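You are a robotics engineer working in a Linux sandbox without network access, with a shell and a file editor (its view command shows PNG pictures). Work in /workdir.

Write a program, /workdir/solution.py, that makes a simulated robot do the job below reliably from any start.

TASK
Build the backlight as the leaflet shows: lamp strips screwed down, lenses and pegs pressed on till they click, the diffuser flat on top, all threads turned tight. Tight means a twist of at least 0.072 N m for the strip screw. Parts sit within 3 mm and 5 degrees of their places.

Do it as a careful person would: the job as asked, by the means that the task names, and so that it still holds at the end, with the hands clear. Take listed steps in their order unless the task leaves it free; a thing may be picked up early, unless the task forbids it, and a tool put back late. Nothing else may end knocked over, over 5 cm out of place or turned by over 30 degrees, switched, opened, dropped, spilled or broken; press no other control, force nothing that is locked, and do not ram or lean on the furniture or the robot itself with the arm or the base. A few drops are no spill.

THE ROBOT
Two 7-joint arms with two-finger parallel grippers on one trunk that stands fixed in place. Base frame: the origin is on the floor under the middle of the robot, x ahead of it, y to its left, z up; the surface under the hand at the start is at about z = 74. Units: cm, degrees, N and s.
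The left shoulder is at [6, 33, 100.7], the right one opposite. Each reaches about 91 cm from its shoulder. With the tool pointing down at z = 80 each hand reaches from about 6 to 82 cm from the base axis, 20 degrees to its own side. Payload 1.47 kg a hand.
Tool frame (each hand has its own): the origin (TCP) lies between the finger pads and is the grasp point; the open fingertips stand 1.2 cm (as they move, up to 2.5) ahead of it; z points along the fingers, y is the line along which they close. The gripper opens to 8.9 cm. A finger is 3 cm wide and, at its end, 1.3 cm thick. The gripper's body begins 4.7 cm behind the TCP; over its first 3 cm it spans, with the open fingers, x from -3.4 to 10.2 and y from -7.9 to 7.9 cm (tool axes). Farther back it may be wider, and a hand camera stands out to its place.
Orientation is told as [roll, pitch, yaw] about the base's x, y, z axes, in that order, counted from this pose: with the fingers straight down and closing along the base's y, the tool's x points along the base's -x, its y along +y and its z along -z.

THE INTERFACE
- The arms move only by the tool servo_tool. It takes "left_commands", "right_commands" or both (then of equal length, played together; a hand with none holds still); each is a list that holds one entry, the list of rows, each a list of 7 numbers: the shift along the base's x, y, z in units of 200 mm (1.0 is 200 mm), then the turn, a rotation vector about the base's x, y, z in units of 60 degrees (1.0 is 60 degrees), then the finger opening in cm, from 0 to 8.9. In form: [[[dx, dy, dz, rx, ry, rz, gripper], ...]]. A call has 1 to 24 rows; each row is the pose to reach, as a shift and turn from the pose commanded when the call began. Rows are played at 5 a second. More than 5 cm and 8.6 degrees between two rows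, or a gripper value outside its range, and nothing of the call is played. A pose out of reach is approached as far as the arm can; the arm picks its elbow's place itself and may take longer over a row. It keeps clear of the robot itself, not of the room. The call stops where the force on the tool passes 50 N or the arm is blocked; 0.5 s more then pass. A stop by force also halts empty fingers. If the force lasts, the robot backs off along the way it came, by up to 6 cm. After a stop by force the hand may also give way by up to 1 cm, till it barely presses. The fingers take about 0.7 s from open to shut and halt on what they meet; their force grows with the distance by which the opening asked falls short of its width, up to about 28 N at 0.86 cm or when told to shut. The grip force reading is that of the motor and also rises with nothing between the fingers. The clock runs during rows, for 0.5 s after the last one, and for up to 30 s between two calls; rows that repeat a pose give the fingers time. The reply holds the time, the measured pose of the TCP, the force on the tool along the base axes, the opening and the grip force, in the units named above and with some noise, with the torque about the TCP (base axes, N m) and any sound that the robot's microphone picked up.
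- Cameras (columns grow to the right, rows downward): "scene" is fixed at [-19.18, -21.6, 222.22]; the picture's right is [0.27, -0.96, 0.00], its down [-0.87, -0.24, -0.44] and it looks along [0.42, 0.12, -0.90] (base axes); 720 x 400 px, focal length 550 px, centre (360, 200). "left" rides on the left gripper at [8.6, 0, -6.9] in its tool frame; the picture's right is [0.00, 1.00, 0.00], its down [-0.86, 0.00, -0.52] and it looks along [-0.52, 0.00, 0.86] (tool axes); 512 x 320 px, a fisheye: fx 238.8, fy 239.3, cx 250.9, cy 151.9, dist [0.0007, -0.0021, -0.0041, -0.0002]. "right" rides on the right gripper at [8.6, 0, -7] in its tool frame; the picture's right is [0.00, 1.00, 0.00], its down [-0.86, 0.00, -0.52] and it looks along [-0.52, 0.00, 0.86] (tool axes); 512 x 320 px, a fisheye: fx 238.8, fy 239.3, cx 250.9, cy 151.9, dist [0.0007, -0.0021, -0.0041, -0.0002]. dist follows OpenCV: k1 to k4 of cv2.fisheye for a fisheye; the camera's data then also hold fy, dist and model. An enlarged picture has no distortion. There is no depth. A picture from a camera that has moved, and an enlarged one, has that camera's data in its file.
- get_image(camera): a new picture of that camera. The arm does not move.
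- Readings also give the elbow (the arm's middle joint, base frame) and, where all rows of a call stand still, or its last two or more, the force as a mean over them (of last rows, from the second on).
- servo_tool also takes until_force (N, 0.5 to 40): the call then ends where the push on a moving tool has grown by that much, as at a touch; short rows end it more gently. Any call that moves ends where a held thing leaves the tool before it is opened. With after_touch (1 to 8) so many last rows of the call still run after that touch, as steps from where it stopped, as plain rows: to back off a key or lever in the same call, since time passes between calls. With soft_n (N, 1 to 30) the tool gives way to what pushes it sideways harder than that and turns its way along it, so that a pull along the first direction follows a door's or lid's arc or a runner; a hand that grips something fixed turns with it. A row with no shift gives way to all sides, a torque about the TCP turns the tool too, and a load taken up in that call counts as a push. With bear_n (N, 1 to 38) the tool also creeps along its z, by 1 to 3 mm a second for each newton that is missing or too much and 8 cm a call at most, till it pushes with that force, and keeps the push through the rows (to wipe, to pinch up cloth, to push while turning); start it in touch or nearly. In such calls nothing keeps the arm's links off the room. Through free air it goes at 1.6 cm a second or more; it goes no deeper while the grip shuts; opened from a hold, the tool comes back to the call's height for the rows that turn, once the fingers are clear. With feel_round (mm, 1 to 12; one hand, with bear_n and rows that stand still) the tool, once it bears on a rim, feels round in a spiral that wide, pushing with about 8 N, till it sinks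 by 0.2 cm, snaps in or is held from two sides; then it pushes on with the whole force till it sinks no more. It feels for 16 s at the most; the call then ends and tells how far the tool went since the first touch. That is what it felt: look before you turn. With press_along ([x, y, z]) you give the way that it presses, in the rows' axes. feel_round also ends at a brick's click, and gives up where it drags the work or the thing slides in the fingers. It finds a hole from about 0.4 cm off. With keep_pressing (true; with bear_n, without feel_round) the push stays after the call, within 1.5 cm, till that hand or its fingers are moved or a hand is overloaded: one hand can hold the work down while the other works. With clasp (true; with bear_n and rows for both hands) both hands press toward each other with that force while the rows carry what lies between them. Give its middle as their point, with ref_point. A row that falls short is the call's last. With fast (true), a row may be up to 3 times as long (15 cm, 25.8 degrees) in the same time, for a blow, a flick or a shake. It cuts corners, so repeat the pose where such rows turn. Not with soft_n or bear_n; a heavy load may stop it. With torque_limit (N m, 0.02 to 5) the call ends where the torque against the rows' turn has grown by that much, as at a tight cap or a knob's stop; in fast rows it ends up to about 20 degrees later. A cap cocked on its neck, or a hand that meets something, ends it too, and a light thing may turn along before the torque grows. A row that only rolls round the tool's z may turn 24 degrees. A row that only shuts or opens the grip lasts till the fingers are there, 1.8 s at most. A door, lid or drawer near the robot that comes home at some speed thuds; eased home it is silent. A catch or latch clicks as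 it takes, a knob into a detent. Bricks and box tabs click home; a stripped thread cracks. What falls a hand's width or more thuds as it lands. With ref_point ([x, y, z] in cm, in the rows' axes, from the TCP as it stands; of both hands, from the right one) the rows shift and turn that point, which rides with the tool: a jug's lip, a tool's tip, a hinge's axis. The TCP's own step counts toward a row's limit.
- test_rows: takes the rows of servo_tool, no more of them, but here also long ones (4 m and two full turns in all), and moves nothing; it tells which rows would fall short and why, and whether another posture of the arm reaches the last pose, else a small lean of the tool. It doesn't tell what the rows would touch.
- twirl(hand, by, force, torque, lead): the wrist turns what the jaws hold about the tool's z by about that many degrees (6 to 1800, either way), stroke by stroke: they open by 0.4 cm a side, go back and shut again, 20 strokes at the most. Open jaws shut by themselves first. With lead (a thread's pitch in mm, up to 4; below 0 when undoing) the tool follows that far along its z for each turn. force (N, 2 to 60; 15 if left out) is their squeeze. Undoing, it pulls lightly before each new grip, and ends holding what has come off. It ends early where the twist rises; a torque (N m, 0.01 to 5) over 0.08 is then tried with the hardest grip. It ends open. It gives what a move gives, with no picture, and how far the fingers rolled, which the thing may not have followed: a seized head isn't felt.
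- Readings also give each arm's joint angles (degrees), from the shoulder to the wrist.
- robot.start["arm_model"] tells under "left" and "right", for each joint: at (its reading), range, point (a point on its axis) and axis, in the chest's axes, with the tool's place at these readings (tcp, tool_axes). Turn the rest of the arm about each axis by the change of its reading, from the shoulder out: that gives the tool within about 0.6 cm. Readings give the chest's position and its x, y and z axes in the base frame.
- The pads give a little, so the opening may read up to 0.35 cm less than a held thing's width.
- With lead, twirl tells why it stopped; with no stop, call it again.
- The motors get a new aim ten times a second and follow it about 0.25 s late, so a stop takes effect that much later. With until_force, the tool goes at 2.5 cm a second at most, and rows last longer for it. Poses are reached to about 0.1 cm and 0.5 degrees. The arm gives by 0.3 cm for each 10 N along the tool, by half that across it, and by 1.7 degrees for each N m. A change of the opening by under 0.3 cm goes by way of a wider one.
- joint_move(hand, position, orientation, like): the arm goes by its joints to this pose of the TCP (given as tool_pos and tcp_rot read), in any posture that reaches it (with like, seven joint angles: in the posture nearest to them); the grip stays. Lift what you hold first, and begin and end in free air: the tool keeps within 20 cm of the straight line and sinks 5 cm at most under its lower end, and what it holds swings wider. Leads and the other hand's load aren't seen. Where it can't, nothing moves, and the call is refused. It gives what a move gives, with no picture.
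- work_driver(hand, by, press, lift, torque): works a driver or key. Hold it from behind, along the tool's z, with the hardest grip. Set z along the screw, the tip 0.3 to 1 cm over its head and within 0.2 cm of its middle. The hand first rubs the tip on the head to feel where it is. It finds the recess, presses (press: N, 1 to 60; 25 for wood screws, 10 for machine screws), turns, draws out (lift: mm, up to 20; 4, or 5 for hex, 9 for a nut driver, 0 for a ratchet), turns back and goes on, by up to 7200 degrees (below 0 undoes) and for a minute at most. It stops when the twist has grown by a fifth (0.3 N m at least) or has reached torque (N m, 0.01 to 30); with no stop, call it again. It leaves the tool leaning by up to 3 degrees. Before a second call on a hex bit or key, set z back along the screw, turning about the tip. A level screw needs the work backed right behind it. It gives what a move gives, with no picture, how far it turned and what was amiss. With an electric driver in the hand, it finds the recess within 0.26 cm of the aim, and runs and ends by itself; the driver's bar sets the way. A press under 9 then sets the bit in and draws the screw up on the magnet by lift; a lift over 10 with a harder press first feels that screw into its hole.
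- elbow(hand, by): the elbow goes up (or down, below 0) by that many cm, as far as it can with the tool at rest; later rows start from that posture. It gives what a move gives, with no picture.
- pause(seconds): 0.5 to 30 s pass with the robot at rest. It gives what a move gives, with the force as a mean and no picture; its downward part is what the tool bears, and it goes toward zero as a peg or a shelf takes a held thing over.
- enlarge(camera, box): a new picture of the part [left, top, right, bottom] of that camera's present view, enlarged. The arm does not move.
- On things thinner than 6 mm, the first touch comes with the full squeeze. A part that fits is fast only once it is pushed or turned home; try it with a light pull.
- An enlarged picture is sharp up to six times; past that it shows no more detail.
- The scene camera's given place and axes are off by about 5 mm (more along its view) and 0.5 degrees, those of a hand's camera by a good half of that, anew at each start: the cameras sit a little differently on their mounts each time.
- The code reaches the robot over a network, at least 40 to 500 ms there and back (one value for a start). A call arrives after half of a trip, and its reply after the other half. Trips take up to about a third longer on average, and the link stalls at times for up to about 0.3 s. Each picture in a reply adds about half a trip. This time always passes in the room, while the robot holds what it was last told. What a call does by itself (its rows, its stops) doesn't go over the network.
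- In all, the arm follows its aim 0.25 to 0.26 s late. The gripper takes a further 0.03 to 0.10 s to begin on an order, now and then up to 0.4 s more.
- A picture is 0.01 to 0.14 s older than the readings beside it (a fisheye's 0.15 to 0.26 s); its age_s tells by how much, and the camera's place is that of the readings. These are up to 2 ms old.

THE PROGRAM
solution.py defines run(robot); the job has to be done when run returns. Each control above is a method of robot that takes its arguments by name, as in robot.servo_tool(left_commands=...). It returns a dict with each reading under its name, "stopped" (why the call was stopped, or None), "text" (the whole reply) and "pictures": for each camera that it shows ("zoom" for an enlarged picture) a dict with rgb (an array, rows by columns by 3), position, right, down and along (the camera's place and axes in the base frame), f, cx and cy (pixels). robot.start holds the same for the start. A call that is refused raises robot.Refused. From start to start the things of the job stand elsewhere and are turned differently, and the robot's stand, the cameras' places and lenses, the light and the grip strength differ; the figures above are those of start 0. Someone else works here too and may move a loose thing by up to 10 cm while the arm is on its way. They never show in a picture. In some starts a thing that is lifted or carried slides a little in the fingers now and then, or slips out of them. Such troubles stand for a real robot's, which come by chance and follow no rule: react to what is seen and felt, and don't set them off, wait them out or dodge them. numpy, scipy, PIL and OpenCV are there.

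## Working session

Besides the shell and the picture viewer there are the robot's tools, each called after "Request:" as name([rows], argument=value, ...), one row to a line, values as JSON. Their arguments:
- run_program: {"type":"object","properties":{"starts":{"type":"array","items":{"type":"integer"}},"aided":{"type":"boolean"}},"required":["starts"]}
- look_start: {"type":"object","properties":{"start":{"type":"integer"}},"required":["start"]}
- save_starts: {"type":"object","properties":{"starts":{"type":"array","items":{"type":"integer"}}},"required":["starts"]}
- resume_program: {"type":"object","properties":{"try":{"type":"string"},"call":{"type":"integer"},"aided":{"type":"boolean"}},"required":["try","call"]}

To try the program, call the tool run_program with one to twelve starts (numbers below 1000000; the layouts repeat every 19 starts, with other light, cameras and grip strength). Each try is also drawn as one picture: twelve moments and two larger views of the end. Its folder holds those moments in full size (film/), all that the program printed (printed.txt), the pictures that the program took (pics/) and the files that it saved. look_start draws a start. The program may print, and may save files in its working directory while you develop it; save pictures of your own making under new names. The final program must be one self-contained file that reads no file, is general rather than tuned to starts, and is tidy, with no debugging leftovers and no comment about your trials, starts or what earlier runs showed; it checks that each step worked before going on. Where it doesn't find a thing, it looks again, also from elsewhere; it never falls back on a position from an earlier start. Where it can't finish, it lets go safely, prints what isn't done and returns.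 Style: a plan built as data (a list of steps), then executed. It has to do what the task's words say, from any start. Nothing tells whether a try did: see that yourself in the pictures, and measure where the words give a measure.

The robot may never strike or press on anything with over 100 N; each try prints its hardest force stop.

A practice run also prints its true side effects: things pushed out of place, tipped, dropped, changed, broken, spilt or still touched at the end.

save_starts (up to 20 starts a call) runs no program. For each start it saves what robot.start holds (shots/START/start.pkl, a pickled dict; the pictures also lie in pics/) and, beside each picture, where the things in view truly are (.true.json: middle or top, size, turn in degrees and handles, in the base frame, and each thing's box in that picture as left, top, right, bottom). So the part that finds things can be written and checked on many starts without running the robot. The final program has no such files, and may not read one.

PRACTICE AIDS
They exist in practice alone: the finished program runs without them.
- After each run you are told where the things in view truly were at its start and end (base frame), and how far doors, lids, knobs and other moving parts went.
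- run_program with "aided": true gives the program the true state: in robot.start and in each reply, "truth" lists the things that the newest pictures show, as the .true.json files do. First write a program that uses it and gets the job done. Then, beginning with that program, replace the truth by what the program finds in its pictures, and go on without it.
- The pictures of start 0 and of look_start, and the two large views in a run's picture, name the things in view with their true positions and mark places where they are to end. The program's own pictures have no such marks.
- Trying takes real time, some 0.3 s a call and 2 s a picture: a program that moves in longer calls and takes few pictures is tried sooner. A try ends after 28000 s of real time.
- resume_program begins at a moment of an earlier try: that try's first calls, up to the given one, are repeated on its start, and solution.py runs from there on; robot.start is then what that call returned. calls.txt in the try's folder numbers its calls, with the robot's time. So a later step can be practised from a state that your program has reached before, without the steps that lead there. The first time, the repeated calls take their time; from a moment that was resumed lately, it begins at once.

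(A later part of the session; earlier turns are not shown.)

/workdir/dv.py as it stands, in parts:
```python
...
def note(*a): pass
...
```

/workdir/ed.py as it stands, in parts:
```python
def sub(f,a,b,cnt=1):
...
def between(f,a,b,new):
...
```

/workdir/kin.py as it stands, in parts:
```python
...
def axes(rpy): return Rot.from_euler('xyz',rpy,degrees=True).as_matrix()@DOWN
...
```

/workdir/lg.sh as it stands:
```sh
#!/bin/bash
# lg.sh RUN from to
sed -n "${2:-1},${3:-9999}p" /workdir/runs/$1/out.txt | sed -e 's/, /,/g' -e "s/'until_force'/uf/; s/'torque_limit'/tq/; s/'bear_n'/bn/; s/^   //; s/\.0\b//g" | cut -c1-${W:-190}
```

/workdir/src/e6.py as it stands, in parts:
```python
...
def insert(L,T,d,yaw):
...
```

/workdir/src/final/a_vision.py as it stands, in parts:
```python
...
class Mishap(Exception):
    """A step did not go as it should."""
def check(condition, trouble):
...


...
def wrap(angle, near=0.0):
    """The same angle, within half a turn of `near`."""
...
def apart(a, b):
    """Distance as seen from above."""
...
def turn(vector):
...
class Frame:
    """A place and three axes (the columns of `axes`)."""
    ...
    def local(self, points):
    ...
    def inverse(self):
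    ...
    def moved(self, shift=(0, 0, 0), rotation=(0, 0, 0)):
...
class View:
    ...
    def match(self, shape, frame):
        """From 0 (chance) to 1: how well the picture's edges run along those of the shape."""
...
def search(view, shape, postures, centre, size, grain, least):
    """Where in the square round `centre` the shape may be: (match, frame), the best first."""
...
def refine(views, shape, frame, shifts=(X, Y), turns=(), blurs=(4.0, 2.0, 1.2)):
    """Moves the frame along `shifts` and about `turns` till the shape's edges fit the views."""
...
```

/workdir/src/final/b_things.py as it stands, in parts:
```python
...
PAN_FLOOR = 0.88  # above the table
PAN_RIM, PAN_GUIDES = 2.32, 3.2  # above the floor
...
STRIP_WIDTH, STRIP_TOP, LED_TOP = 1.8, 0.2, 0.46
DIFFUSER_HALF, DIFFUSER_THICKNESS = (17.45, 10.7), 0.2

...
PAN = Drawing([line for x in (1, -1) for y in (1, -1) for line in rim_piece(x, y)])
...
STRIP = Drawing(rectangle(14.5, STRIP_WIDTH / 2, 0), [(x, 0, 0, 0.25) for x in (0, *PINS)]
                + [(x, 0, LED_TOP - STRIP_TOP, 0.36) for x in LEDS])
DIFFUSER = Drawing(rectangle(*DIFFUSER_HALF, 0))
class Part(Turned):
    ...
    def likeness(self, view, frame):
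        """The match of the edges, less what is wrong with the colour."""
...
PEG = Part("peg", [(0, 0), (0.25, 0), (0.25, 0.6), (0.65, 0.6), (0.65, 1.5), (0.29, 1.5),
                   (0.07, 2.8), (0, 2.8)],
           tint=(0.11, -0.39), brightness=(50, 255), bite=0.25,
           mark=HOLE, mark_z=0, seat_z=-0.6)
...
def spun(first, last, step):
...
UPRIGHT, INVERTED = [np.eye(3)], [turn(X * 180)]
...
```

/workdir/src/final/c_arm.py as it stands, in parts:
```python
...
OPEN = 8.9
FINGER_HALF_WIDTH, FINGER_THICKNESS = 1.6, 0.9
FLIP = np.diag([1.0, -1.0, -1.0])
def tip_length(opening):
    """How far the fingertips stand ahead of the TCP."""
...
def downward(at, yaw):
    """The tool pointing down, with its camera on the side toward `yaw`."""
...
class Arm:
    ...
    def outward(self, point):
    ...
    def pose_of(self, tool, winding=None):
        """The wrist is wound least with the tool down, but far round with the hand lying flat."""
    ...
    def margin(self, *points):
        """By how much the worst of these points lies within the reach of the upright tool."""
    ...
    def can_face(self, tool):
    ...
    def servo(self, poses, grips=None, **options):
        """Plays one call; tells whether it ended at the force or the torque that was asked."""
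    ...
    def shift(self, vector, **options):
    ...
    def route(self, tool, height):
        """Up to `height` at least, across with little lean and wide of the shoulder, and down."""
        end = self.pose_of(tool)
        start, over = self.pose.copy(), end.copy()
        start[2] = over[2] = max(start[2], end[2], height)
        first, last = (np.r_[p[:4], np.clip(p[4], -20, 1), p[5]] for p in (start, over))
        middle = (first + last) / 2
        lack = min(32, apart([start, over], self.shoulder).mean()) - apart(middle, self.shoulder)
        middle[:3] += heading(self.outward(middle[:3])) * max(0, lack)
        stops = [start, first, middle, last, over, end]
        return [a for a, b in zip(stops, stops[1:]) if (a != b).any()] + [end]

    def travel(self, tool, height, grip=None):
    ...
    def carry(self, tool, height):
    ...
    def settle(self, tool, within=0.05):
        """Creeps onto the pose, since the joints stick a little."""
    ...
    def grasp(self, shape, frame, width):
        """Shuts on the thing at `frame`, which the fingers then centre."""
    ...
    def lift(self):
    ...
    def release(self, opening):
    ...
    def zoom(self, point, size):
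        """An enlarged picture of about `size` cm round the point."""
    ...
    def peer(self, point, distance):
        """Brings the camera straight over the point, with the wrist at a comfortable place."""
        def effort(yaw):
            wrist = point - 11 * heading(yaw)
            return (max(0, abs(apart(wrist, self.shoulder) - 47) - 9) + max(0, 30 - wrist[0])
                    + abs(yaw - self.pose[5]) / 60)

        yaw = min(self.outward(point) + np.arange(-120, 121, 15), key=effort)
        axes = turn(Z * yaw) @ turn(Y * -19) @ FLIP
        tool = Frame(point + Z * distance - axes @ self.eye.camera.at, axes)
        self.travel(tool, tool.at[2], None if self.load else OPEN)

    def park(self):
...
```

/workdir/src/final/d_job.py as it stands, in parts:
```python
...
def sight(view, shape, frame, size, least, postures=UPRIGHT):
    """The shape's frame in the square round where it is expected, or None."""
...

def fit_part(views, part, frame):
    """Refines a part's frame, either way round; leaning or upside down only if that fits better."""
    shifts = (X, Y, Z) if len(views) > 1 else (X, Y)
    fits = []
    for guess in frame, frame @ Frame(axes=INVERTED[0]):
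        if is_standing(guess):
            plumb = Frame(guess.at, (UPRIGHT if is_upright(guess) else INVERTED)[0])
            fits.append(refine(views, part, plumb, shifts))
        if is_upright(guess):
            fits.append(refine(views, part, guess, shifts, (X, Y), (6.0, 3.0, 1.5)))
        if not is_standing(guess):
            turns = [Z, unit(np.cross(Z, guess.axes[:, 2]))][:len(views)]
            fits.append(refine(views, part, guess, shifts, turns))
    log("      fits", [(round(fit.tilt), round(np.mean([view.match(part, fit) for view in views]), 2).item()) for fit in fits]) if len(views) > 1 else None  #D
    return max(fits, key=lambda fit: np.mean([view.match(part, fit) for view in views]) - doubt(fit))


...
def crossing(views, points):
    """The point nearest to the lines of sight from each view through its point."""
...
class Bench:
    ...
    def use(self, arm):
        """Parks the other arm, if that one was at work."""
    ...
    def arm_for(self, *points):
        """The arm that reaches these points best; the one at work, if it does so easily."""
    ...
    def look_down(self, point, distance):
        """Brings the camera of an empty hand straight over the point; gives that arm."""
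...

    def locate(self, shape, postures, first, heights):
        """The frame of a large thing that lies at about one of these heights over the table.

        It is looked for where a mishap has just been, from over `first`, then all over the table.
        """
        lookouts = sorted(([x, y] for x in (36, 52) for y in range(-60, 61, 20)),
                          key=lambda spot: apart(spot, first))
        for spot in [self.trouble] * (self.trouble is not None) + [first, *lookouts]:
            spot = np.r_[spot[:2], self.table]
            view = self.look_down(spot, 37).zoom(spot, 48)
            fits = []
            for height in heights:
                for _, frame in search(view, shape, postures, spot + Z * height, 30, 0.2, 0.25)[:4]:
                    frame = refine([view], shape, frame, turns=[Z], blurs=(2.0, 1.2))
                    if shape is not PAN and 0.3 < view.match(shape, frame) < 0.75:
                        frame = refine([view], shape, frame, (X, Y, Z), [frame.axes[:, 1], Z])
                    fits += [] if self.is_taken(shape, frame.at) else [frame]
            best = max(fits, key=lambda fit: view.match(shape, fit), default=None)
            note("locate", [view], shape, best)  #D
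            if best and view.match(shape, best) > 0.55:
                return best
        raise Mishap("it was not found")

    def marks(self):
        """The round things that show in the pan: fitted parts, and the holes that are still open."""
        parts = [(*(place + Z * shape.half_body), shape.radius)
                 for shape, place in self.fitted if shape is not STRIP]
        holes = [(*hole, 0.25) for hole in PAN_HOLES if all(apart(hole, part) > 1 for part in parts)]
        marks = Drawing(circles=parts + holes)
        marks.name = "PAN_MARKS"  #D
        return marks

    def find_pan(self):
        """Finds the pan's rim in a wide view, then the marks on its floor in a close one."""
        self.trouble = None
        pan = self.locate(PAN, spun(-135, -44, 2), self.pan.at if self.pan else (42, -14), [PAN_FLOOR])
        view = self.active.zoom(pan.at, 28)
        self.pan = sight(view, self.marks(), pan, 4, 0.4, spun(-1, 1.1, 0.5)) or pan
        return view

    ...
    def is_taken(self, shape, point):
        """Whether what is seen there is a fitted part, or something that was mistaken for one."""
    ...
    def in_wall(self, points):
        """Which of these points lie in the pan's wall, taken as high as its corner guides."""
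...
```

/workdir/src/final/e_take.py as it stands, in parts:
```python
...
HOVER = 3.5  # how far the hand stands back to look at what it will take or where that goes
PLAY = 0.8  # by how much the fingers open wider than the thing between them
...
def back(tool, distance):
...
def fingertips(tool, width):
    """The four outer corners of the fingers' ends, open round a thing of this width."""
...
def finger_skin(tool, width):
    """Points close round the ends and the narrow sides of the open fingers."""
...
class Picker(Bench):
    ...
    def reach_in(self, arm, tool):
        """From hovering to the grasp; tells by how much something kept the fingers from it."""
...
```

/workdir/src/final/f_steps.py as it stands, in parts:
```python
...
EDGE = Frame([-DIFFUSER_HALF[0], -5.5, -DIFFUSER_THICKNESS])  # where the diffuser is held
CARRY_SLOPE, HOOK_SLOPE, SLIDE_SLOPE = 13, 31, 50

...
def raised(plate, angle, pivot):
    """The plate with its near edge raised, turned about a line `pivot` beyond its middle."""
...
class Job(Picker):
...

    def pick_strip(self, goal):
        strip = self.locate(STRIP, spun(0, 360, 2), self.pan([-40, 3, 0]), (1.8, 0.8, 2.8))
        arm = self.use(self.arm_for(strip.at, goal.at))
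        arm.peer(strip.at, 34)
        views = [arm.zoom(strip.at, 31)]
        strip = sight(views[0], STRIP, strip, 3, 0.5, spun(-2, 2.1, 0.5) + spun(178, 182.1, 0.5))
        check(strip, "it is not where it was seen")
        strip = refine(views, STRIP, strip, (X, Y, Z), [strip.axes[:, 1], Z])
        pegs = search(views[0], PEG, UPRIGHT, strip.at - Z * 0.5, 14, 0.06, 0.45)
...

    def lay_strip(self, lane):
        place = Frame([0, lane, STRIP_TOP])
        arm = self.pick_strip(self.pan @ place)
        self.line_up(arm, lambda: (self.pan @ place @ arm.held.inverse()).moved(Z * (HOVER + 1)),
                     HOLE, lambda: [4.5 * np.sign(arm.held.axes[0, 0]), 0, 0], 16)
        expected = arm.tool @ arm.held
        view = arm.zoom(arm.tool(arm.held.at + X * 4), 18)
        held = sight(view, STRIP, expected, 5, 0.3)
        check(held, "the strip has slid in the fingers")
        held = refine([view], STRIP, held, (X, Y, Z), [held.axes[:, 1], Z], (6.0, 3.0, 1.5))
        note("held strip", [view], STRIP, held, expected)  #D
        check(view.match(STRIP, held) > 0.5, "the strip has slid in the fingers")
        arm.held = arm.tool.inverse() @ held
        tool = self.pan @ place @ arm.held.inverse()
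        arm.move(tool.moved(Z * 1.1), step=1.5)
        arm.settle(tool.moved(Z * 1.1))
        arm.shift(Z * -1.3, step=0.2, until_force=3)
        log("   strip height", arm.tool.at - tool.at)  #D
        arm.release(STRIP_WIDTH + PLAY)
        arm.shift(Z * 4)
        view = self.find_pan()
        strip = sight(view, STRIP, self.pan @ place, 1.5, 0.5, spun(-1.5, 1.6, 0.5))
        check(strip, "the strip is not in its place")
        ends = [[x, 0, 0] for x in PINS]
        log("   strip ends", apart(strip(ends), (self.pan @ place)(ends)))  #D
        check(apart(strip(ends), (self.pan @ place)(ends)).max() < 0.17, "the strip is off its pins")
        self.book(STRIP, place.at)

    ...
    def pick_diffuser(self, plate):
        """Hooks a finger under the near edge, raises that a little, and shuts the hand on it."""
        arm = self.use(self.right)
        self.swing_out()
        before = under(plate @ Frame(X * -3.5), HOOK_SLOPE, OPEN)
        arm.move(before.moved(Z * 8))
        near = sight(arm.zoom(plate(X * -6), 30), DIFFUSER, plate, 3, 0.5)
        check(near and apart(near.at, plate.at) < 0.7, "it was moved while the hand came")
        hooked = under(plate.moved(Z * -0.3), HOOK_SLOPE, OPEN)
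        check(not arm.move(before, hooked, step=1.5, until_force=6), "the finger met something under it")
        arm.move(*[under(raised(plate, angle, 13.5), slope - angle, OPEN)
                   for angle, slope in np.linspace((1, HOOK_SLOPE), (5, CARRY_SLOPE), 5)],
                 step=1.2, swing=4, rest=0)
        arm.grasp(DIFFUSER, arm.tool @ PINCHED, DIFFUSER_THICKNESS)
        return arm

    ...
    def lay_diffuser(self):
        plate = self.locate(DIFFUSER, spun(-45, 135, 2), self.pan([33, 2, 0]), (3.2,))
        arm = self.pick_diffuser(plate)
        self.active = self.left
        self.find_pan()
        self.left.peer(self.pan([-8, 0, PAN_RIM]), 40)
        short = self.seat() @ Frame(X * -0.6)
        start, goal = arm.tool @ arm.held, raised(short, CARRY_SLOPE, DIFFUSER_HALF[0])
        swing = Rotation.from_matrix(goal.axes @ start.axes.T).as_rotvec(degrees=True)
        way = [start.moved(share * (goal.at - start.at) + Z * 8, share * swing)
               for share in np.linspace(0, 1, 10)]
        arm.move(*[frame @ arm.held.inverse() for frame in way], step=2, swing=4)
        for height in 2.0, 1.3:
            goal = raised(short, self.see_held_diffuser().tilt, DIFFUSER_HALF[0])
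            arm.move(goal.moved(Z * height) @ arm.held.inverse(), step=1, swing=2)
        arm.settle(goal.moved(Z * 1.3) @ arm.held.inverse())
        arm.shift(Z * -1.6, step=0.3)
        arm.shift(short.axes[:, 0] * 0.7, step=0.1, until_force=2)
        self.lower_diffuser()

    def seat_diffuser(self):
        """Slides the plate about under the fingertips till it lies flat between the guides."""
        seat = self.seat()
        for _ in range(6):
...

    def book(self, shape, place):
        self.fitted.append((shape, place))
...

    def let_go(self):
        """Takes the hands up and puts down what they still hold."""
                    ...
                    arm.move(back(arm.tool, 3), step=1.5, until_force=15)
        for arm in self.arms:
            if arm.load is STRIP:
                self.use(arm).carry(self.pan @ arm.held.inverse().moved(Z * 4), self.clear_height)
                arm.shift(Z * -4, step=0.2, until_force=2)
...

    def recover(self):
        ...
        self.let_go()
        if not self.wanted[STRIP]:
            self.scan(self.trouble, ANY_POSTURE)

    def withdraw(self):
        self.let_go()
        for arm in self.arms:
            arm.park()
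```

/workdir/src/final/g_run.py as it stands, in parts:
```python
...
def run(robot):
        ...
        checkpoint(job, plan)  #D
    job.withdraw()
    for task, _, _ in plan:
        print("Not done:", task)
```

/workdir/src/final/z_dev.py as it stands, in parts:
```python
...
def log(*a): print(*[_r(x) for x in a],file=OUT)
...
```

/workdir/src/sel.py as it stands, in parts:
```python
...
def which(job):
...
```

```bash
cd /workdir
python3 - <<'E'
from ed import *
between('c_arm.py','        start[2] = over[2] = max','        lack = min(','''        top = max(start[2], end[2], height)
        start[2], over[2] = np.clip([start[2] + 6, end[2] + 6], height, top)
        first, last = (np.r_[p[:4], np.clip(p[4], -20, 1), p[5]] for p in (start, over))
        middle = np.r_[(first + last)[:2] / 2, top, (first + last)[3:] / 2]
''')
sub('c_arm.py','self.travel(tool, tool.at[2], None if self.load else OPEN)','self.travel(tool, 0, None if self.load else OPEN)')
between('d_job.py','    def locate(','    def marks(','''    def locate(self, shape, postures, first, height):
        """The frame of a large thing that lies at about this height over the table.

        It is looked for where a mishap has just been, from over `first`, then all over the table.
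        """
        lookouts = sorted(([x, y] for x in (36, 52) for y in range(-60, 61, 20)),
                          key=lambda spot: apart(spot, first))
        for spot in [self.trouble] * (self.trouble is not None) + [first, *lookouts]:
            spot = np.r_[spot[:2], self.table]
            view = self.look_down(spot, 37).zoom(spot, 48)
            fits = [refine([view], shape, frame, turns=[Z], blurs=(2.0, 1.2)) for _, frame in
                    search(view, shape, postures, spot + Z * height, 30, 0.2, 0.25)[:6]]
            fits = [fit for fit in fits if not self.is_taken(shape, fit.at)]
            best = max(fits, key=lambda fit: view.match(shape, fit), default=None)
            if best and shape is not PAN:
                best = with_slope([view], shape, best)
            note("locate", [view], shape, best)  #D
            if best and view.match(shape, best) > 0.55:
                return best
        raise Mishap("it was not found")

''')
sub('d_job.py','[PAN_FLOOR])','PAN_FLOOR)')
sub('d_job.py','def fit_part(','''def with_slope(views, shape, frame):
    """The frame of a long thing, with its height and slope refined if that fits clearly better."""
    fits = [frame] + [refine(views, shape, frame, (X, Y, Z), [frame.axes[:, 1], Z], blurs)
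                      for blurs in ((2.0, 1.2), (4.0, 2.0, 1.2))]
    return max(fits, key=lambda fit: views[-1].match(shape, fit) + 0.05 * (fit is frame))


def fit_part(''')
between('f_steps.py','    def pick_strip(','    def lay_strip','''    def see_strip(self, goal):
        """Finds a loose strip, and tells from a closer look which end is which."""
        strip = self.locate(STRIP, spun(0, 360, 2), self.pan([-40, 3, 0]), 2.0)
        arm = self.use(self.arm_for(strip.at, goal.at))
        arm.peer(strip.at, 34)
        view = arm.zoom(strip.at, 31)
        strip = sight(view, STRIP, strip, 3, 0.5, spun(-2, 2.1, 0.5) + spun(178, 182.1, 0.5))
        check(strip, "it is not where it was seen")
        return view, with_slope([view], STRIP, strip)

    def hover_at_strip(self, view, strip, holds, goals):
        """Hovers at the best of these holds and looks again; gives the strip, the hold and the goal."""
        pegs = search(view, PEG, UPRIGHT, strip.at - Z * 0.5, 14, 0.06, 0.45)
        pegs = [frame.at for _, frame in pegs if PEG.likeness(view, frame) > 0.45]

        def risk(way):
            arm, hold, goal = way
            tips = fingertips(strip @ hold, STRIP_WIDTH)
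            tips = [*tips, tips[::2].mean(axis=0), tips[1::2].mean(axis=0)]
            room = min((apart(tips, peg).min() for peg in pegs), default=9)
            on_wall = self.in_wall(finger_skin(strip @ hold, STRIP_WIDTH)).mean()
            stretch = max(0, 3 - arm.margin(strip(hold.at), goal(hold.at)))
            return (max(0, 1.6 - room) + 5 * on_wall + stretch + 0.02 * abs(hold.at[0])
                    + 0.3 * (arm is not self.active))

        holds = [hold @ Frame(Z * tip_length(2), turn(Z * side) @ FLIP)
                 for hold in holds for side in (0, 180)]
        ways = [(arm, hold, goal) for arm in self.arms for hold in holds for goal in goals
                if arm.can_face(strip @ hold) and arm.can_face(goal @ hold)]
        check(ways, "the hand cannot turn the strip far enough")
        arm, hold, goal = min(ways, key=risk)
        self.use(arm).travel(back(strip @ hold, HOVER), self.clear_height, STRIP_WIDTH + PLAY)
        views = [view, arm.zoom(strip(hold.at * X), 14)]
        near = sight(views[1], STRIP, strip, 2, 0.45)
        check(near, "it was moved while the hand came")
        strip = Frame(crossing(views, [strip.at, near.at]), strip.axes)
        strip = refine(views, STRIP, strip, (X, Y, Z), [strip.axes[:, 1], Z], (3.0, 1.2))
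        note("strip", views, STRIP, strip)  #D
        return strip, hold, goal

    def prop_strip(self, view, strip):
        """A strip that lies flat is too thin to grip: its connector is, to lay it across the pan."""
        across = [self.pan @ Frame([-8, 0, PAN_RIM + STRIP_TOP], axes) for axes in spun(-90, 91, 180)]
        strip, hold, goal = self.hover_at_strip(view, strip, [CONNECTOR], across)
        arm = self.active
        check(self.reach_in(arm, strip @ hold) < 0.3, "the fingers met something beside the strip")
        arm.grasp(STRIP, strip, CONNECTOR_WIDTH)
        arm.lift()
        arm.carry((goal @ hold).moved(Z * 2), self.clear_height + 2)
        arm.shift(Z * -2, step=0.3, until_force=3)
        arm.release(STRIP_WIDTH + PLAY)
        arm.shift(Z * 4)
        self.trouble = goal.at

    def pick_strip(self, goal):
        holds = [Frame([along, 0, -0.35]) for along in (0, 1.5, -1.5, 3, -3)]
        for _ in range(2):
            view, strip = self.see_strip(goal)
            strip, hold, _ = self.hover_at_strip(view, strip, holds, [goal])
            arm = self.active
            if self.reach_in(arm, (strip @ hold).moved(Z * -0.3)) < 0.2:
                arm.settle(strip @ hold)
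                arm.grasp(STRIP, strip, STRIP_WIDTH)
                arm.lift()
                return arm
            arm.shift(Z * 4)
            self.prop_strip(view, strip)
        raise Mishap("the fingers met something beside the strip")

''')
between('f_steps.py','        view = arm.zoom(arm.tool(arm.held.at + X * 4), 18)','        arm.held = arm.tool.inverse() @ held\n        tool','''        view = arm.zoom(arm.tool([5, 0, arm.held.at[2]]), 12)
        held = sight(view, STRIP, expected, 5, 0.2)
        held = held and with_slope([view], STRIP, held)
        note("held strip", [view], STRIP, held, expected)  #D
        check(held and view.match(STRIP, held) > 0.45, "the strip has slid in the fingers")
''')
sub('b_things.py','DIFFUSER_HALF, DIFF','CONNECTOR, CONNECTOR_WIDTH = Frame([13.75, 0, 0.12]), 1.5  # where fingertips take it\nDIFFUSER_HALF, DIFF')
sub('f_steps.py','CARRY_SLOPE, HOOK_SLOPE, SLIDE_SLOPE = 13, 31, 50','''HOOK_SLOPE, SLIDE_SLOPE = 31, 50  # of the finger as it goes under the plate, and as it slips out
GRIP_SLOPE = 13  # of the plate as the hand shuts; on a steeper one it would creep off the pad
SET_SLOPE = 22  # of the plate as it is set down; this keeps the wrist high over the table''')
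sub('f_steps.py','(5, CARRY_SLOPE)','(5, GRIP_SLOPE)')
sub('f_steps.py','''        arm.grasp(DIFFUSER,''','''        reach = tip_length(0) - tip_length(OPEN)  # the fingers get longer as they shut
        arm.servo([arm.pose_of(back(arm.tool, reach * share)) for share in (0.6, 1)], [OPEN, 0])
        arm.grasp(DIFFUSER,''')
sub('f_steps.py','(3.2,))','3.2)')
between('f_steps.py','        start, goal = arm.tool @ arm.held, raised(short','        swing = ','''        start = (arm.tool @ arm.held).moved(-2 * plate.axes[:, 0])
        goal = raised(short, SET_SLOPE, DIFFUSER_HALF[0])
''')
between('f_steps.py','    def seat_diffuser(','    def book(','''    def nudge_diffuser(self, plate, last):
        """Pushes the plate's edge in where it sticks out most, but not where it was pushed last."""
        seat, (length, width) = self.seat(), DIFFUSER_HALF
        spots = [seat @ Frame(axes=turn(Z * side)) @ Frame([out, share * (half - 5), 0])
                 for side, out, half in zip(range(0, 360, 90), (length, width) * 2, (width, length) * 2)
                 for share in (-1, 0, 1)]

        def excess(spot):
            return spot.local(plate(seat.local(spot.at)))[0]

        spot = max((spot for spot in spots if self.arm_for(spot.at).margin(spot.at) > 0),
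                   key=lambda spot: excess(spot) * (0.5 if apart(spot.at, last) < 1 else 1))
        arm = self.use(self.arm_for(spot.at))
        outside = excess(spot) + 0.8
        tool = downward(spot([outside + FINGER_HALF_WIDTH, 0, tip_length(0) - 0.05]),
                        wrap(2 * spot.yaw, 2 * arm.outward(spot.at)) / 2)
        arm.travel(back(tool, HOVER), self.clear_height, 0)
        if self.reach_in(arm, tool) < 0.3:
            arm.shift(spot.axes[:, 0] * -(outside + 0.25), step=0.15, until_force=5)
            arm.shift(spot.axes[:, 0] * 0.5)
        arm.shift(Z * 4)
        log("   nudged", seat.local(spot.at), excess(spot))  #D
        return spot.at

    def seat_diffuser(self):
        """Looks and feels whether the plate lies flat between the guides; nudges it till it does."""
        seat = self.seat()
        last = seat.at
        for _ in range(10):
            view = self.look_down(seat.at, 36).zoom(seat.at, 46)
            plate = sight(view, DIFFUSER, seat, 12, 0.5, spun(-16, 16.1, 1))
            check(plate, "it is not on the pan")
            if apart(plate.at, seat.at) < 0.3:
                arm = self.use(self.arm_for(seat.at))
                tool = downward(seat.at + Z * tip_length(0), arm.outward(seat.at))
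                arm.travel(back(tool, 2), self.clear_height, 0)
                arm.shift(Z * -2.5, step=0.15, until_force=2)
                height = arm.tool.at[2] - tool.at[2]
                log("   seat", seat.local(plate.at), plate.yaw - seat.yaw, height)  #D
                arm.shift(Z * 5)
                if abs(height) < 0.17:
                    return
            last = self.nudge_diffuser(plate, last)
        raise Mishap("it does not drop between the guides")

''')
between('g_run.py','    job.withdraw()','    for task, _','''    job.withdraw()
''')
between('f_steps.py','    def withdraw(','ZZZ' if 0 else '        for arm in self.arms:\n            arm.park()','''    def withdraw(self):
        with suppress(Mishap):
            self.let_go()
''')
sub('f_steps.py','''        for arm in self.arms:
            arm.park()''','''        for arm in self.arms:
            with suppress(Mishap):
                arm.park()''')
sub('f_steps.py','''        if not self.wanted[STRIP]:
            self.scan''','''        if not self.wanted[STRIP] and any(self.wanted.values()):
            self.scan''')
E
cat >> src/t3.py <<'E'
def putdown(job):
    arm=job.pick_strip(job.pan@Frame([0,4.5,STRIP_TOP])); job.trouble=job.pan.at; job.let_go()
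_f=dev_filter
def dev_filter(job,plan):
    p=_f(job,plan)
    if which(job) in (8,12): p.insert(1,('putdown',putdown,()))
    return p
E
./build.sh dev src/sel.py src/t3.py
```

```text
1621 solution.py
```

Request:
run_program(starts=[7,8,0,12,9,13], aided=true)

```text
start 7: the program ran to its end; ended at 407 s after 214 calls; force stops 0; side effects: none; picture: runs/026_start7/film.png
truly, at the start (base frame, cm): backlight pan middle [42.1, -14.8, 76.0], turned -90.0 degrees; diffuser plate middle [42.3, -48.8, 77.1], turned 169.0 degrees; lamp strip middle [44.8, 25.7, 76.1], turned 0.0 degrees; lamp strip middle [44.8, 22.3, 76.1], turned 0.0 degrees; lamp lens middle [27.1, 24.0, 74.4], turned -79.0 degrees; lamp lens middle [60.1, -1.7, 74.4], turned -90.0 degrees; lamp lens middle [27.3, 8.0, 74.4], turned 72.0 degrees; lamp lens middle [51.2, 30.7, 74.4], turned 159.0 degrees; lamp lens middle [31.1, 10.4, 74.8], turned -92.0 degrees; lamp lens middle [33.5, 29.5, 74.4], turned 32.0 degrees; lamp lens middle [60.6, -21.7, 74.4], turned -64.0 degrees; lamp lens middle [60.9, -7.8, 74.4], turned 42.0 degrees; support peg middle [32.3, 16.6, 75.8], turned 71.0 degrees; support peg middle [27.2, -10.1, 75.4], turned -7.0 degrees; support peg middle [39.6, 17.8, 75.8], turned -112.0 degrees; support peg middle [27.1, -5.4, 75.4], turned 157.0 degrees
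truly, at the end (base frame, cm): backlight pan middle [42.4, -14.4, 76.0], turned -89.0 degrees; diffuser plate middle [42.3, -48.8, 77.1], turned 169.0 degrees; lamp strip middle [46.9, -14.4, 75.4], turned -89.0 degrees; lamp strip middle [37.9, -14.5, 75.4], turned -89.0 degrees; lamp lens middle [27.1, 24.0, 74.4], turned -79.0 degrees; lamp lens middle [60.1, -1.7, 74.4], turned -90.0 degrees; lamp lens middle [27.3, 8.0, 74.4], turned 72.0 degrees; lamp lens middle [51.2, 30.7, 74.4], turned 159.0 degrees; lamp lens middle [31.1, 10.4, 74.8], turned -92.0 degrees; lamp lens middle [33.5, 29.5, 74.4], turned 32.0 degrees; lamp lens middle [60.6, -21.7, 74.4], turned -64.0 degrees; lamp lens middle [60.9, -7.8, 74.4], turned 42.0 degrees; support peg middle [32.3, 16.6, 75.8], turned 71.0 degrees; support peg middle [27.2, -10.1, 75.4], turned -7.0 degrees; support peg middle [39.6, 17.8, 75.8], turned -112.0 degrees; support peg middle [27.1, -5.4, 75.4], turned 157.0 degrees
start a screw: the left hand lost what it held
start a screw: the left hand lost what it held
start a screw: it is not where it was seen
Not done: start a screw
Not done: turn it tight
Not done: start a screw
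Not done: turn it tight

start 8: the program ran to its end; ended at 414 s after 178 calls; force stops 0; side effects: none; picture: runs/026_start8/film.png
truly, at the start (base frame, cm): backlight pan middle [37.3, -21.0, 76.0], turned -90.0 degrees; diffuser plate middle [39.6, -51.9, 77.1], turned -180.0 degrees; lamp strip middle [39.8, 20.7, 76.1], turned 0.0 degrees; lamp strip middle [39.8, 17.3, 76.1], turned 0.0 degrees; strip screw middle [24.6, 24.4, 74.5], turned -72.0 degrees; lamp lens middle [26.5, 3.2, 74.8], turned -118.0 degrees; lamp lens middle [30.4, 15.3, 74.8], turned 103.0 degrees; lamp lens middle [40.9, 8.8, 74.8], turned 66.0 degrees; lamp lens middle [56.4, -4.6, 74.4], turned -144.0 degrees; lamp lens middle [30.6, 27.3, 74.4], turned 143.0 degrees; lamp lens middle [57.7, 17.2, 74.4], turned -17.0 degrees; lamp lens middle [53.6, -28.8, 74.4], turned 26.0 degrees; lamp lens middle [51.7, -3.4, 74.4], turned -48.0 degrees; support peg middle [23.0, -5.5, 75.4], turned 63.0 degrees; support peg middle [56.2, -11.4, 75.4], turned -95.0 degrees; support peg middle [43.4, 24.5, 75.4], turned -18.0 degrees
truly, at the end (base frame, cm): backlight pan middle [37.3, -21.0, 76.0], turned -90.0 degrees; diffuser plate middle [39.6, -51.9, 77.1], turned -180.0 degrees; lamp strip middle [37.3, -21.1, 75.4], turned -90.0 degrees; lamp strip middle [37.3, -20.8, 76.1], turned -90.0 degrees; strip screw middle [24.6, 24.4, 74.5], turned -72.0 degrees; lamp lens middle [26.5, 3.2, 74.8], turned -118.0 degrees; lamp lens middle [30.4, 15.3, 74.8], turned 103.0 degrees; lamp lens middle [40.9, 8.8, 74.8], turned 66.0 degrees; lamp lens middle [56.4, -4.6, 74.4], turned -144.0 degrees; lamp lens middle [30.6, 27.3, 74.4], turned 143.0 degrees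; lamp lens middle [57.7, 17.2, 74.4], turned -17.0 degrees; lamp lens middle [53.6, -28.8, 74.4], turned 26.0 degrees; lamp lens middle [51.7, -3.4, 74.4], turned -48.0 degrees; support peg middle [23.0, -5.5, 75.4], turned 63.0 degrees; support peg middle [56.2, -11.4, 75.4], turned -95.0 degrees; support peg middle [43.4, 24.5, 75.4], turned -18.0 degrees
lay a lamp strip on its pins: the right hand lost what it held
lay a lamp strip on its pins: its place in the pan was not seen
lay a lamp strip on its pins: its place in the pan was not seen
Not done: lay a lamp strip on its pins
Not done: lay a lamp strip on its pins
Not done: start a screw
Not done: turn it tight
Not done: start a screw
Not done: turn it tight

start 0: the program ran to its end; ended at 342 s after 189 calls; force stops 0; side effects: none; picture: runs/026_start0/film.png
truly, at the start (base frame, cm): backlight pan middle [37.3, -11.0, 76.0], turned -90.0 degrees; diffuser plate middle [38.9, -43.9, 77.1], turned 172.0 degrees; lamp strip middle [39.8, 30.7, 76.1], turned 0.0 degrees; lamp strip middle [39.8, 27.3, 76.1], turned 0.0 degrees; strip screw middle [28.8, 34.3, 74.5], turned -133.0 degrees; strip screw middle [26.6, 12.7, 74.9], turned 28.0 degrees; lamp lens middle [49.5, 34.4, 74.4], turned 59.0 degrees; lamp lens middle [23.0, -7.0, 74.4], turned -157.0 degrees; lamp lens middle [43.4, 34.0, 74.4], turned -55.0 degrees; lamp lens middle [45.9, 9.3, 74.4], turned -82.0 degrees; lamp lens middle [31.5, 23.8, 74.8], turned 164.0 degrees; lamp lens middle [22.7, 0.4, 74.4], turned 117.0 degrees; lamp lens middle [22.4, 18.4, 74.4], turned -49.0 degrees; lamp lens middle [54.0, -2.3, 74.4], turned 121.0 degrees; support peg middle [58.5, 6.6, 75.4], turned -50.0 degrees; support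 peg middle [56.8, 29.6, 75.4], turned 64.0 degrees
truly, at the end (base frame, cm): backlight pan middle [37.3, -11.0, 76.0], turned -90.0 degrees; diffuser plate middle [38.9, -43.9, 77.1], turned 172.0 degrees; lamp strip middle [41.8, -11.0, 75.4], turned -90.0 degrees; lamp strip middle [32.9, -11.0, 75.4], turned -90.0 degrees; strip screw middle [28.8, 34.3, 74.5], turned -133.0 degrees; strip screw middle [26.6, 12.7, 74.9], turned 28.0 degrees; lamp lens middle [37.4, -2.4, 75.3], turned -125.0 degrees; lamp lens middle [23.0, -7.0, 74.4], turned -157.0 degrees; lamp lens middle [43.4, 34.0, 74.4], turned -55.0 degrees; lamp lens middle [45.9, 9.3, 74.4], turned -82.0 degrees; lamp lens middle [31.5, 23.8, 74.8], turned 164.0 degrees; lamp lens middle [22.7, 0.4, 74.4], turned 117.0 degrees; lamp lens middle [22.4, 18.4, 74.4], turned -49.0 degrees; lamp lens middle [54.0, -2.3, 74.4], turned 121.0 degrees; support peg middle [58.5, 6.6, 75.4], turned -50.0 degrees; support peg middle [56.8, 29.6, 75.4], turned 64.0 degrees
upset: stopped in row 9 (left hand): the arm was blocked (hand on something outside); the commanded pose is now the measured one
upset: the right arm fell short
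upset: the fingers did not shut on the thing as they should
Not done: upset
Not done: press a lens on
Not done: press a lens on
Not done: upset
Not done: press a lens on
Not done: press a lens on
Not done: press a lens on
Not done: press a lens on
Not done: press a lens on
Not done: press a lens on

start 12: the program ran to its end; ended at 1174 s after 327 calls; force stops 0; side effects: bl strip0 is still touched; picture: runs/026_start12/film.png
truly, at the start (base frame, cm): backlight pan middle [38.2, -15.7, 76.0], turned -87.0 degrees; diffuser plate middle [38.0, -47.1, 77.1], turned -180.0 degrees; lamp strip middle [39.8, 25.7, 76.1], turned 0.0 degrees; lamp strip middle [39.8, 22.3, 76.1], turned 0.0 degrees; strip screw middle [34.6, 12.1, 74.9], turned 6.0 degrees; lamp lens middle [33.7, 17.8, 74.8], turned -80.0 degrees; lamp lens middle [33.7, 30.0, 74.4], turned -111.0 degrees; lamp lens middle [28.6, 29.5, 74.4], turned -86.0 degrees; lamp lens middle [60.2, 12.2, 75.2], turned 180.0 degrees; lamp lens middle [27.3, 13.5, 74.8], turned 90.0 degrees; lamp lens middle [46.9, 30.7, 74.4], turned 59.0 degrees; lamp lens middle [56.6, -3.0, 74.4], turned 25.0 degrees; lamp lens middle [22.1, 14.1, 74.4], turned 11.0 degrees; support peg middle [30.3, 16.5, 75.8], turned 146.0 degrees; support peg middle [52.6, -16.4, 75.4], turned -80.0 degrees; support peg middle [60.4, 20.1, 75.8], turned -140.0 degrees
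truly, at the end (base frame, cm): backlight pan middle [38.2, -15.7, 76.0], turned -87.0 degrees; diffuser plate middle [38.0, -47.1, 77.1], turned -180.0 degrees; lamp strip middle [13.6, -16.1, 74.5], turned 46.0 degrees; lamp strip middle [42.6, -15.6, 75.1], turned -87.0 degrees; lamp lens middle [33.7, 17.8, 74.8], turned -80.0 degrees; lamp lens middle [33.7, 30.0, 74.4], turned -111.0 degrees; lamp lens middle [28.6, 29.5, 74.4], turned -86.0 degrees; lamp lens middle [60.2, 12.2, 75.2], turned 180.0 degrees; lamp lens middle [27.3, 13.5, 74.8], turned 90.0 degrees; lamp lens middle [46.9, 30.7, 74.4], turned 59.0 degrees; lamp lens middle [56.6, -3.0, 74.4], turned 25.0 degrees; lamp lens middle [22.1, 14.1, 74.4], turned 11.0 degrees; support peg middle [30.3, 16.5, 75.8], turned 146.0 degrees; support peg middle [52.6, -16.4, 75.4], turned -80.0 degrees; support peg middle [60.4, 20.1, 75.8], turned -140.0 degrees; support peg middle [27.0, 9.0, 75.8], turned -121.0 degrees
lay a lamp strip on its pins: the left hand lost what it held
lay a lamp strip on its pins: it was not found
lay a lamp strip on its pins: it was not found
lay a lamp strip on its pins: it was not found
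lay a lamp strip on its pins: it was not found
Not done: lay a lamp strip on its pins
Not done: upset
Not done: press a lens on
Not done: press a lens on
Not done: upset
Not done: press a lens on
Not done: press a lens on
Not done: press a lens on
Not done: press a lens on
Not done: press a lens on
Not done: press a lens on

start 9: the program ran to its end; ended at 267 s after 118 calls; force stops 0; side effects: none; picture: runs/026_start9/film.png
truly, at the start (base frame, cm): backlight pan middle [46.4, -15.3, 76.0], turned -90.0 degrees; diffuser plate middle [46.9, -48.9, 77.1], turned 177.0 degrees; lamp strip middle [49.8, 25.7, 76.1], turned 0.0 degrees; lamp strip middle [49.8, 22.3, 76.1], turned 0.0 degrees; lamp lens middle [37.1, 11.0, 74.8], turned 107.0 degrees; lamp lens middle [62.7, -14.7, 74.4], turned -155.0 degrees; lamp lens middle [48.9, 19.9, 74.8], turned 110.0 degrees; lamp lens middle [39.9, 30.1, 74.4], turned 3.0 degrees; lamp lens middle [32.4, 0.0, 74.4], turned -23.0 degrees; lamp lens middle [32.2, 13.0, 74.4], turned -35.0 degrees; lamp lens middle [37.4, 20.1, 74.8], turned -18.0 degrees; lamp lens middle [50.1, 29.6, 74.4], turned 140.0 degrees; support peg middle [63.0, 6.9, 75.8], turned -18.0 degrees; support peg middle [58.4, 29.5, 75.4], turned 34.0 degrees; support peg middle [65.7, 5.7, 76.2], turned 89.0 degrees; support peg middle [61.1, -8.6, 75.4], turned 102.0 degrees
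truly, at the end (base frame, cm): backlight pan middle [46.5, -15.3, 76.0], turned -90.0 degrees; diffuser plate middle [46.4, -15.2, 77.3], turned -90.0 degrees; lamp strip middle [49.8, 25.7, 76.1], turned 0.0 degrees; lamp strip middle [49.8, 22.3, 76.1], turned 0.0 degrees; strip screw middle [50.5, 15.5, 74.9], turned 169.0 degrees; strip screw middle [64.2, -9.0, 74.5], turned -180.0 degrees; lamp lens middle [37.1, 11.0, 74.8], turned 107.0 degrees; lamp lens middle [62.7, -14.7, 74.4], turned -155.0 degrees; lamp lens middle [48.9, 19.9, 74.8], turned 110.0 degrees; lamp lens middle [39.9, 30.1, 74.4], turned 3.0 degrees; lamp lens middle [32.4, 0.0, 74.4], turned -23.0 degrees; lamp lens middle [32.2, 13.0, 74.4], turned -35.0 degrees; lamp lens middle [37.4, 20.1, 74.8], turned -18.0 degrees; lamp lens middle [50.1, 29.6, 74.4], turned 140.0 degrees; support peg middle [63.0, 6.9, 75.8], turned -18.0 degrees; support peg middle [58.4, 29.5, 75.4], turned 34.0 degrees

start 13: the program ran to its end; ended at 224 s after 93 calls; force stops 0; side effects: none; picture: runs/026_start13/film.png
truly, at the start (base frame, cm): backlight pan middle [42.3, -21.0, 76.0], turned -90.0 degrees; diffuser plate middle [44.3, -52.9, 77.1], turned 177.0 degrees; lamp strip middle [44.8, 20.7, 76.1], turned 0.0 degrees; lamp strip middle [44.8, 17.3, 76.1], turned 0.0 degrees; strip screw middle [38.0, 26.3, 74.5], turned 100.0 degrees; lamp lens middle [32.5, 7.8, 74.8], turned -40.0 degrees; lamp lens middle [31.3, 2.3, 74.8], turned 123.0 degrees; lamp lens middle [49.7, 25.7, 74.4], turned -73.0 degrees; lamp lens middle [43.8, 8.4, 74.8], turned -105.0 degrees; lamp lens middle [27.4, -0.6, 74.4], turned -168.0 degrees; lamp lens middle [30.7, 13.1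, 74.8], turned -154.0 degrees; lamp lens middle [63.6, -4.8, 74.4], turned 158.0 degrees; lamp lens middle [59.8, -21.4, 74.4], turned 103.0 degrees; support peg middle [27.0, 3.9, 75.4], turned 88.0 degrees; support peg middle [43.3, 24.6, 75.4], turned 24.0 degrees; support peg middle [27.3, -17.9, 75.4], turned -24.0 degrees
truly, at the end (base frame, cm): backlight pan middle [42.3, -21.0, 76.0], turned -90.0 degrees; diffuser plate middle [42.3, -21.0, 77.3], turned -90.0 degrees; lamp strip middle [44.8, 20.7, 76.1], turned 0.0 degrees; lamp strip middle [44.8, 17.3, 76.1], turned 0.0 degrees; lamp lens middle [32.5, 7.8, 74.8], turned -40.0 degrees; lamp lens middle [31.3, 2.3, 74.8], turned 123.0 degrees; lamp lens middle [49.7, 25.7, 74.4], turned -73.0 degrees; lamp lens middle [43.8, 8.4, 74.8], turned -105.0 degrees; lamp lens middle [27.4, -0.6, 74.4], turned -168.0 degrees; lamp lens middle [30.7, 13.1, 74.8], turned -154.0 degrees; lamp lens middle [63.6, -4.8, 74.4], turned 158.0 degrees; lamp lens middle [59.8, -21.4, 74.4], turned 103.0 degrees; support peg middle [27.0, 3.9, 75.4], turned 88.0 degrees; support peg middle [43.3, 24.6, 75.4], turned 24.0 degrees; support peg middle [27.3, -17.9, 75.4], turned -24.0 degrees; support peg middle [56.4, -9.4, 75.4], turned 157.0 degrees
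```

```bash
cd /workdir; for s in 7 8; do W=330 ./lg.sh 026_start$s | grep "TIGHT\|MISH\|stroke\|touch\|Error\|uf: 7\|strip ends\|^grasp.* 1.5 \|held strip"; done; for s in 9 13; do ./lg.sh 026_start$s | awk '/== seat/{n++} n>=1' | grep -v "^> . {uf\|settled" | head -20; done
```

```text
grasp 1.38 1.5 [-13.74,0,2.64]
held strip STRIP [23] [0.91] [46.7,-14.78,79.62] y-90.5 t0 d [0.04,0.01,0] TRUE [46.7,-14.8] [79.4,80.4] -91 0
strip ends [0.05,0.03]
held strip STRIP [30] [0.92] [37.6,-14.72,79.58] y-89.7 t0 d [-0.01,-0.01,-0.04] TRUE [37.6,-14.7] [79.4,80.6] -90 0
strip ends [0.03,0.02]
touch [-0.11,0.05,0.44]
> l {uf: 7} [46.84,-14.73,78.29,0.1,-0.3,-194.5] F [0.4,0.6,-6.4] w 0.88 
!! MISHAP start a screw the left hand lost what it held
!! MISHAP start a screw the left hand lost what it held
!! MISHAP start a screw it is not where it was seen
!! MISHAP lay a lamp strip on its pins the right hand lost what it held
!! MISHAP lay a lamp strip on its pins its place in the pan was not seen
!! MISHAP lay a lamp strip on its pins its place in the pan was not seen
== seat the diffuser between the guides ()
sight DIFFUSER [21] [0.96] [45.37,-15.03,77.43] y90.1 t0 d [-1.11,0.23,0] TRUE [45.5,-15.1] [77.2,78.2] -90 2
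nudged [-12.45,10.7,0] 1.15
sight DIFFUSER [22] [0.94] [46.34,-15.22,77.43] y91.3 t0 d [-0.14,0.04,0] TRUE [46.3,-15.3] [77.2,78.2] -89 2
seat [0.04,0.14,0] 1.06 0.41
nudged [12.45,10.7,0] 0.37
sight DIFFUSER [23] [0.91] [46.99,-15.12,77.43] y90.3 t0 d [0.51,0.14,0] TRUE [46.6,-15.2] [77.2,77.4] -90 0
nudged [-12.45,-10.7,0] 0.52
sight DIFFUSER [24] [0.91] [46.97,-15.05,77.43] y90.3 t0 d [0.49,0.22,0] TRUE [46.6,-15.2] [77.2,77.4] -90 0
nudged [-0,-10.7,0] 0.49
sight DIFFUSER [25] [0.92] [46.42,-15.09,77.43] y90.4 t0 d [-0.06,0.17,0] TRUE [46.4,-15.2] [77.2,77.4] -90 0
seat [0.17,0.06,0] 0.11 -0.03
-- done; call 115 t 259.6 rt 267
== seat the diffuser between the guides ()
sight DIFFUSER [21] [0.96] [43.43,-21.71,77.43] y93.6 t0 d [1.11,-0.81,0] TRUE [43.3,-21.5] [77.2,78.3] -86 1
nudged [-12.45,-10.7,0] 1.92
sight DIFFUSER [22] [0.95] [42.08,-21.78,77.43] y89.8 t0 d [-0.24,-0.88,0] TRUE [42.1,-21.5] [77.2,78.2] -90 1
nudged [-17.45,5.7,0] 0.89
sight DIFFUSER [23] [0.92] [42.17,-20.98,77.43] y90.2 t0 d [-0.15,-0.09,0] TRUE [42.3,-21] [77.2,77.4] -90 0
seat [-0.09,0.15,0] 0.38 -0.03
-- done; call 90 t 216.9 rt 226
```

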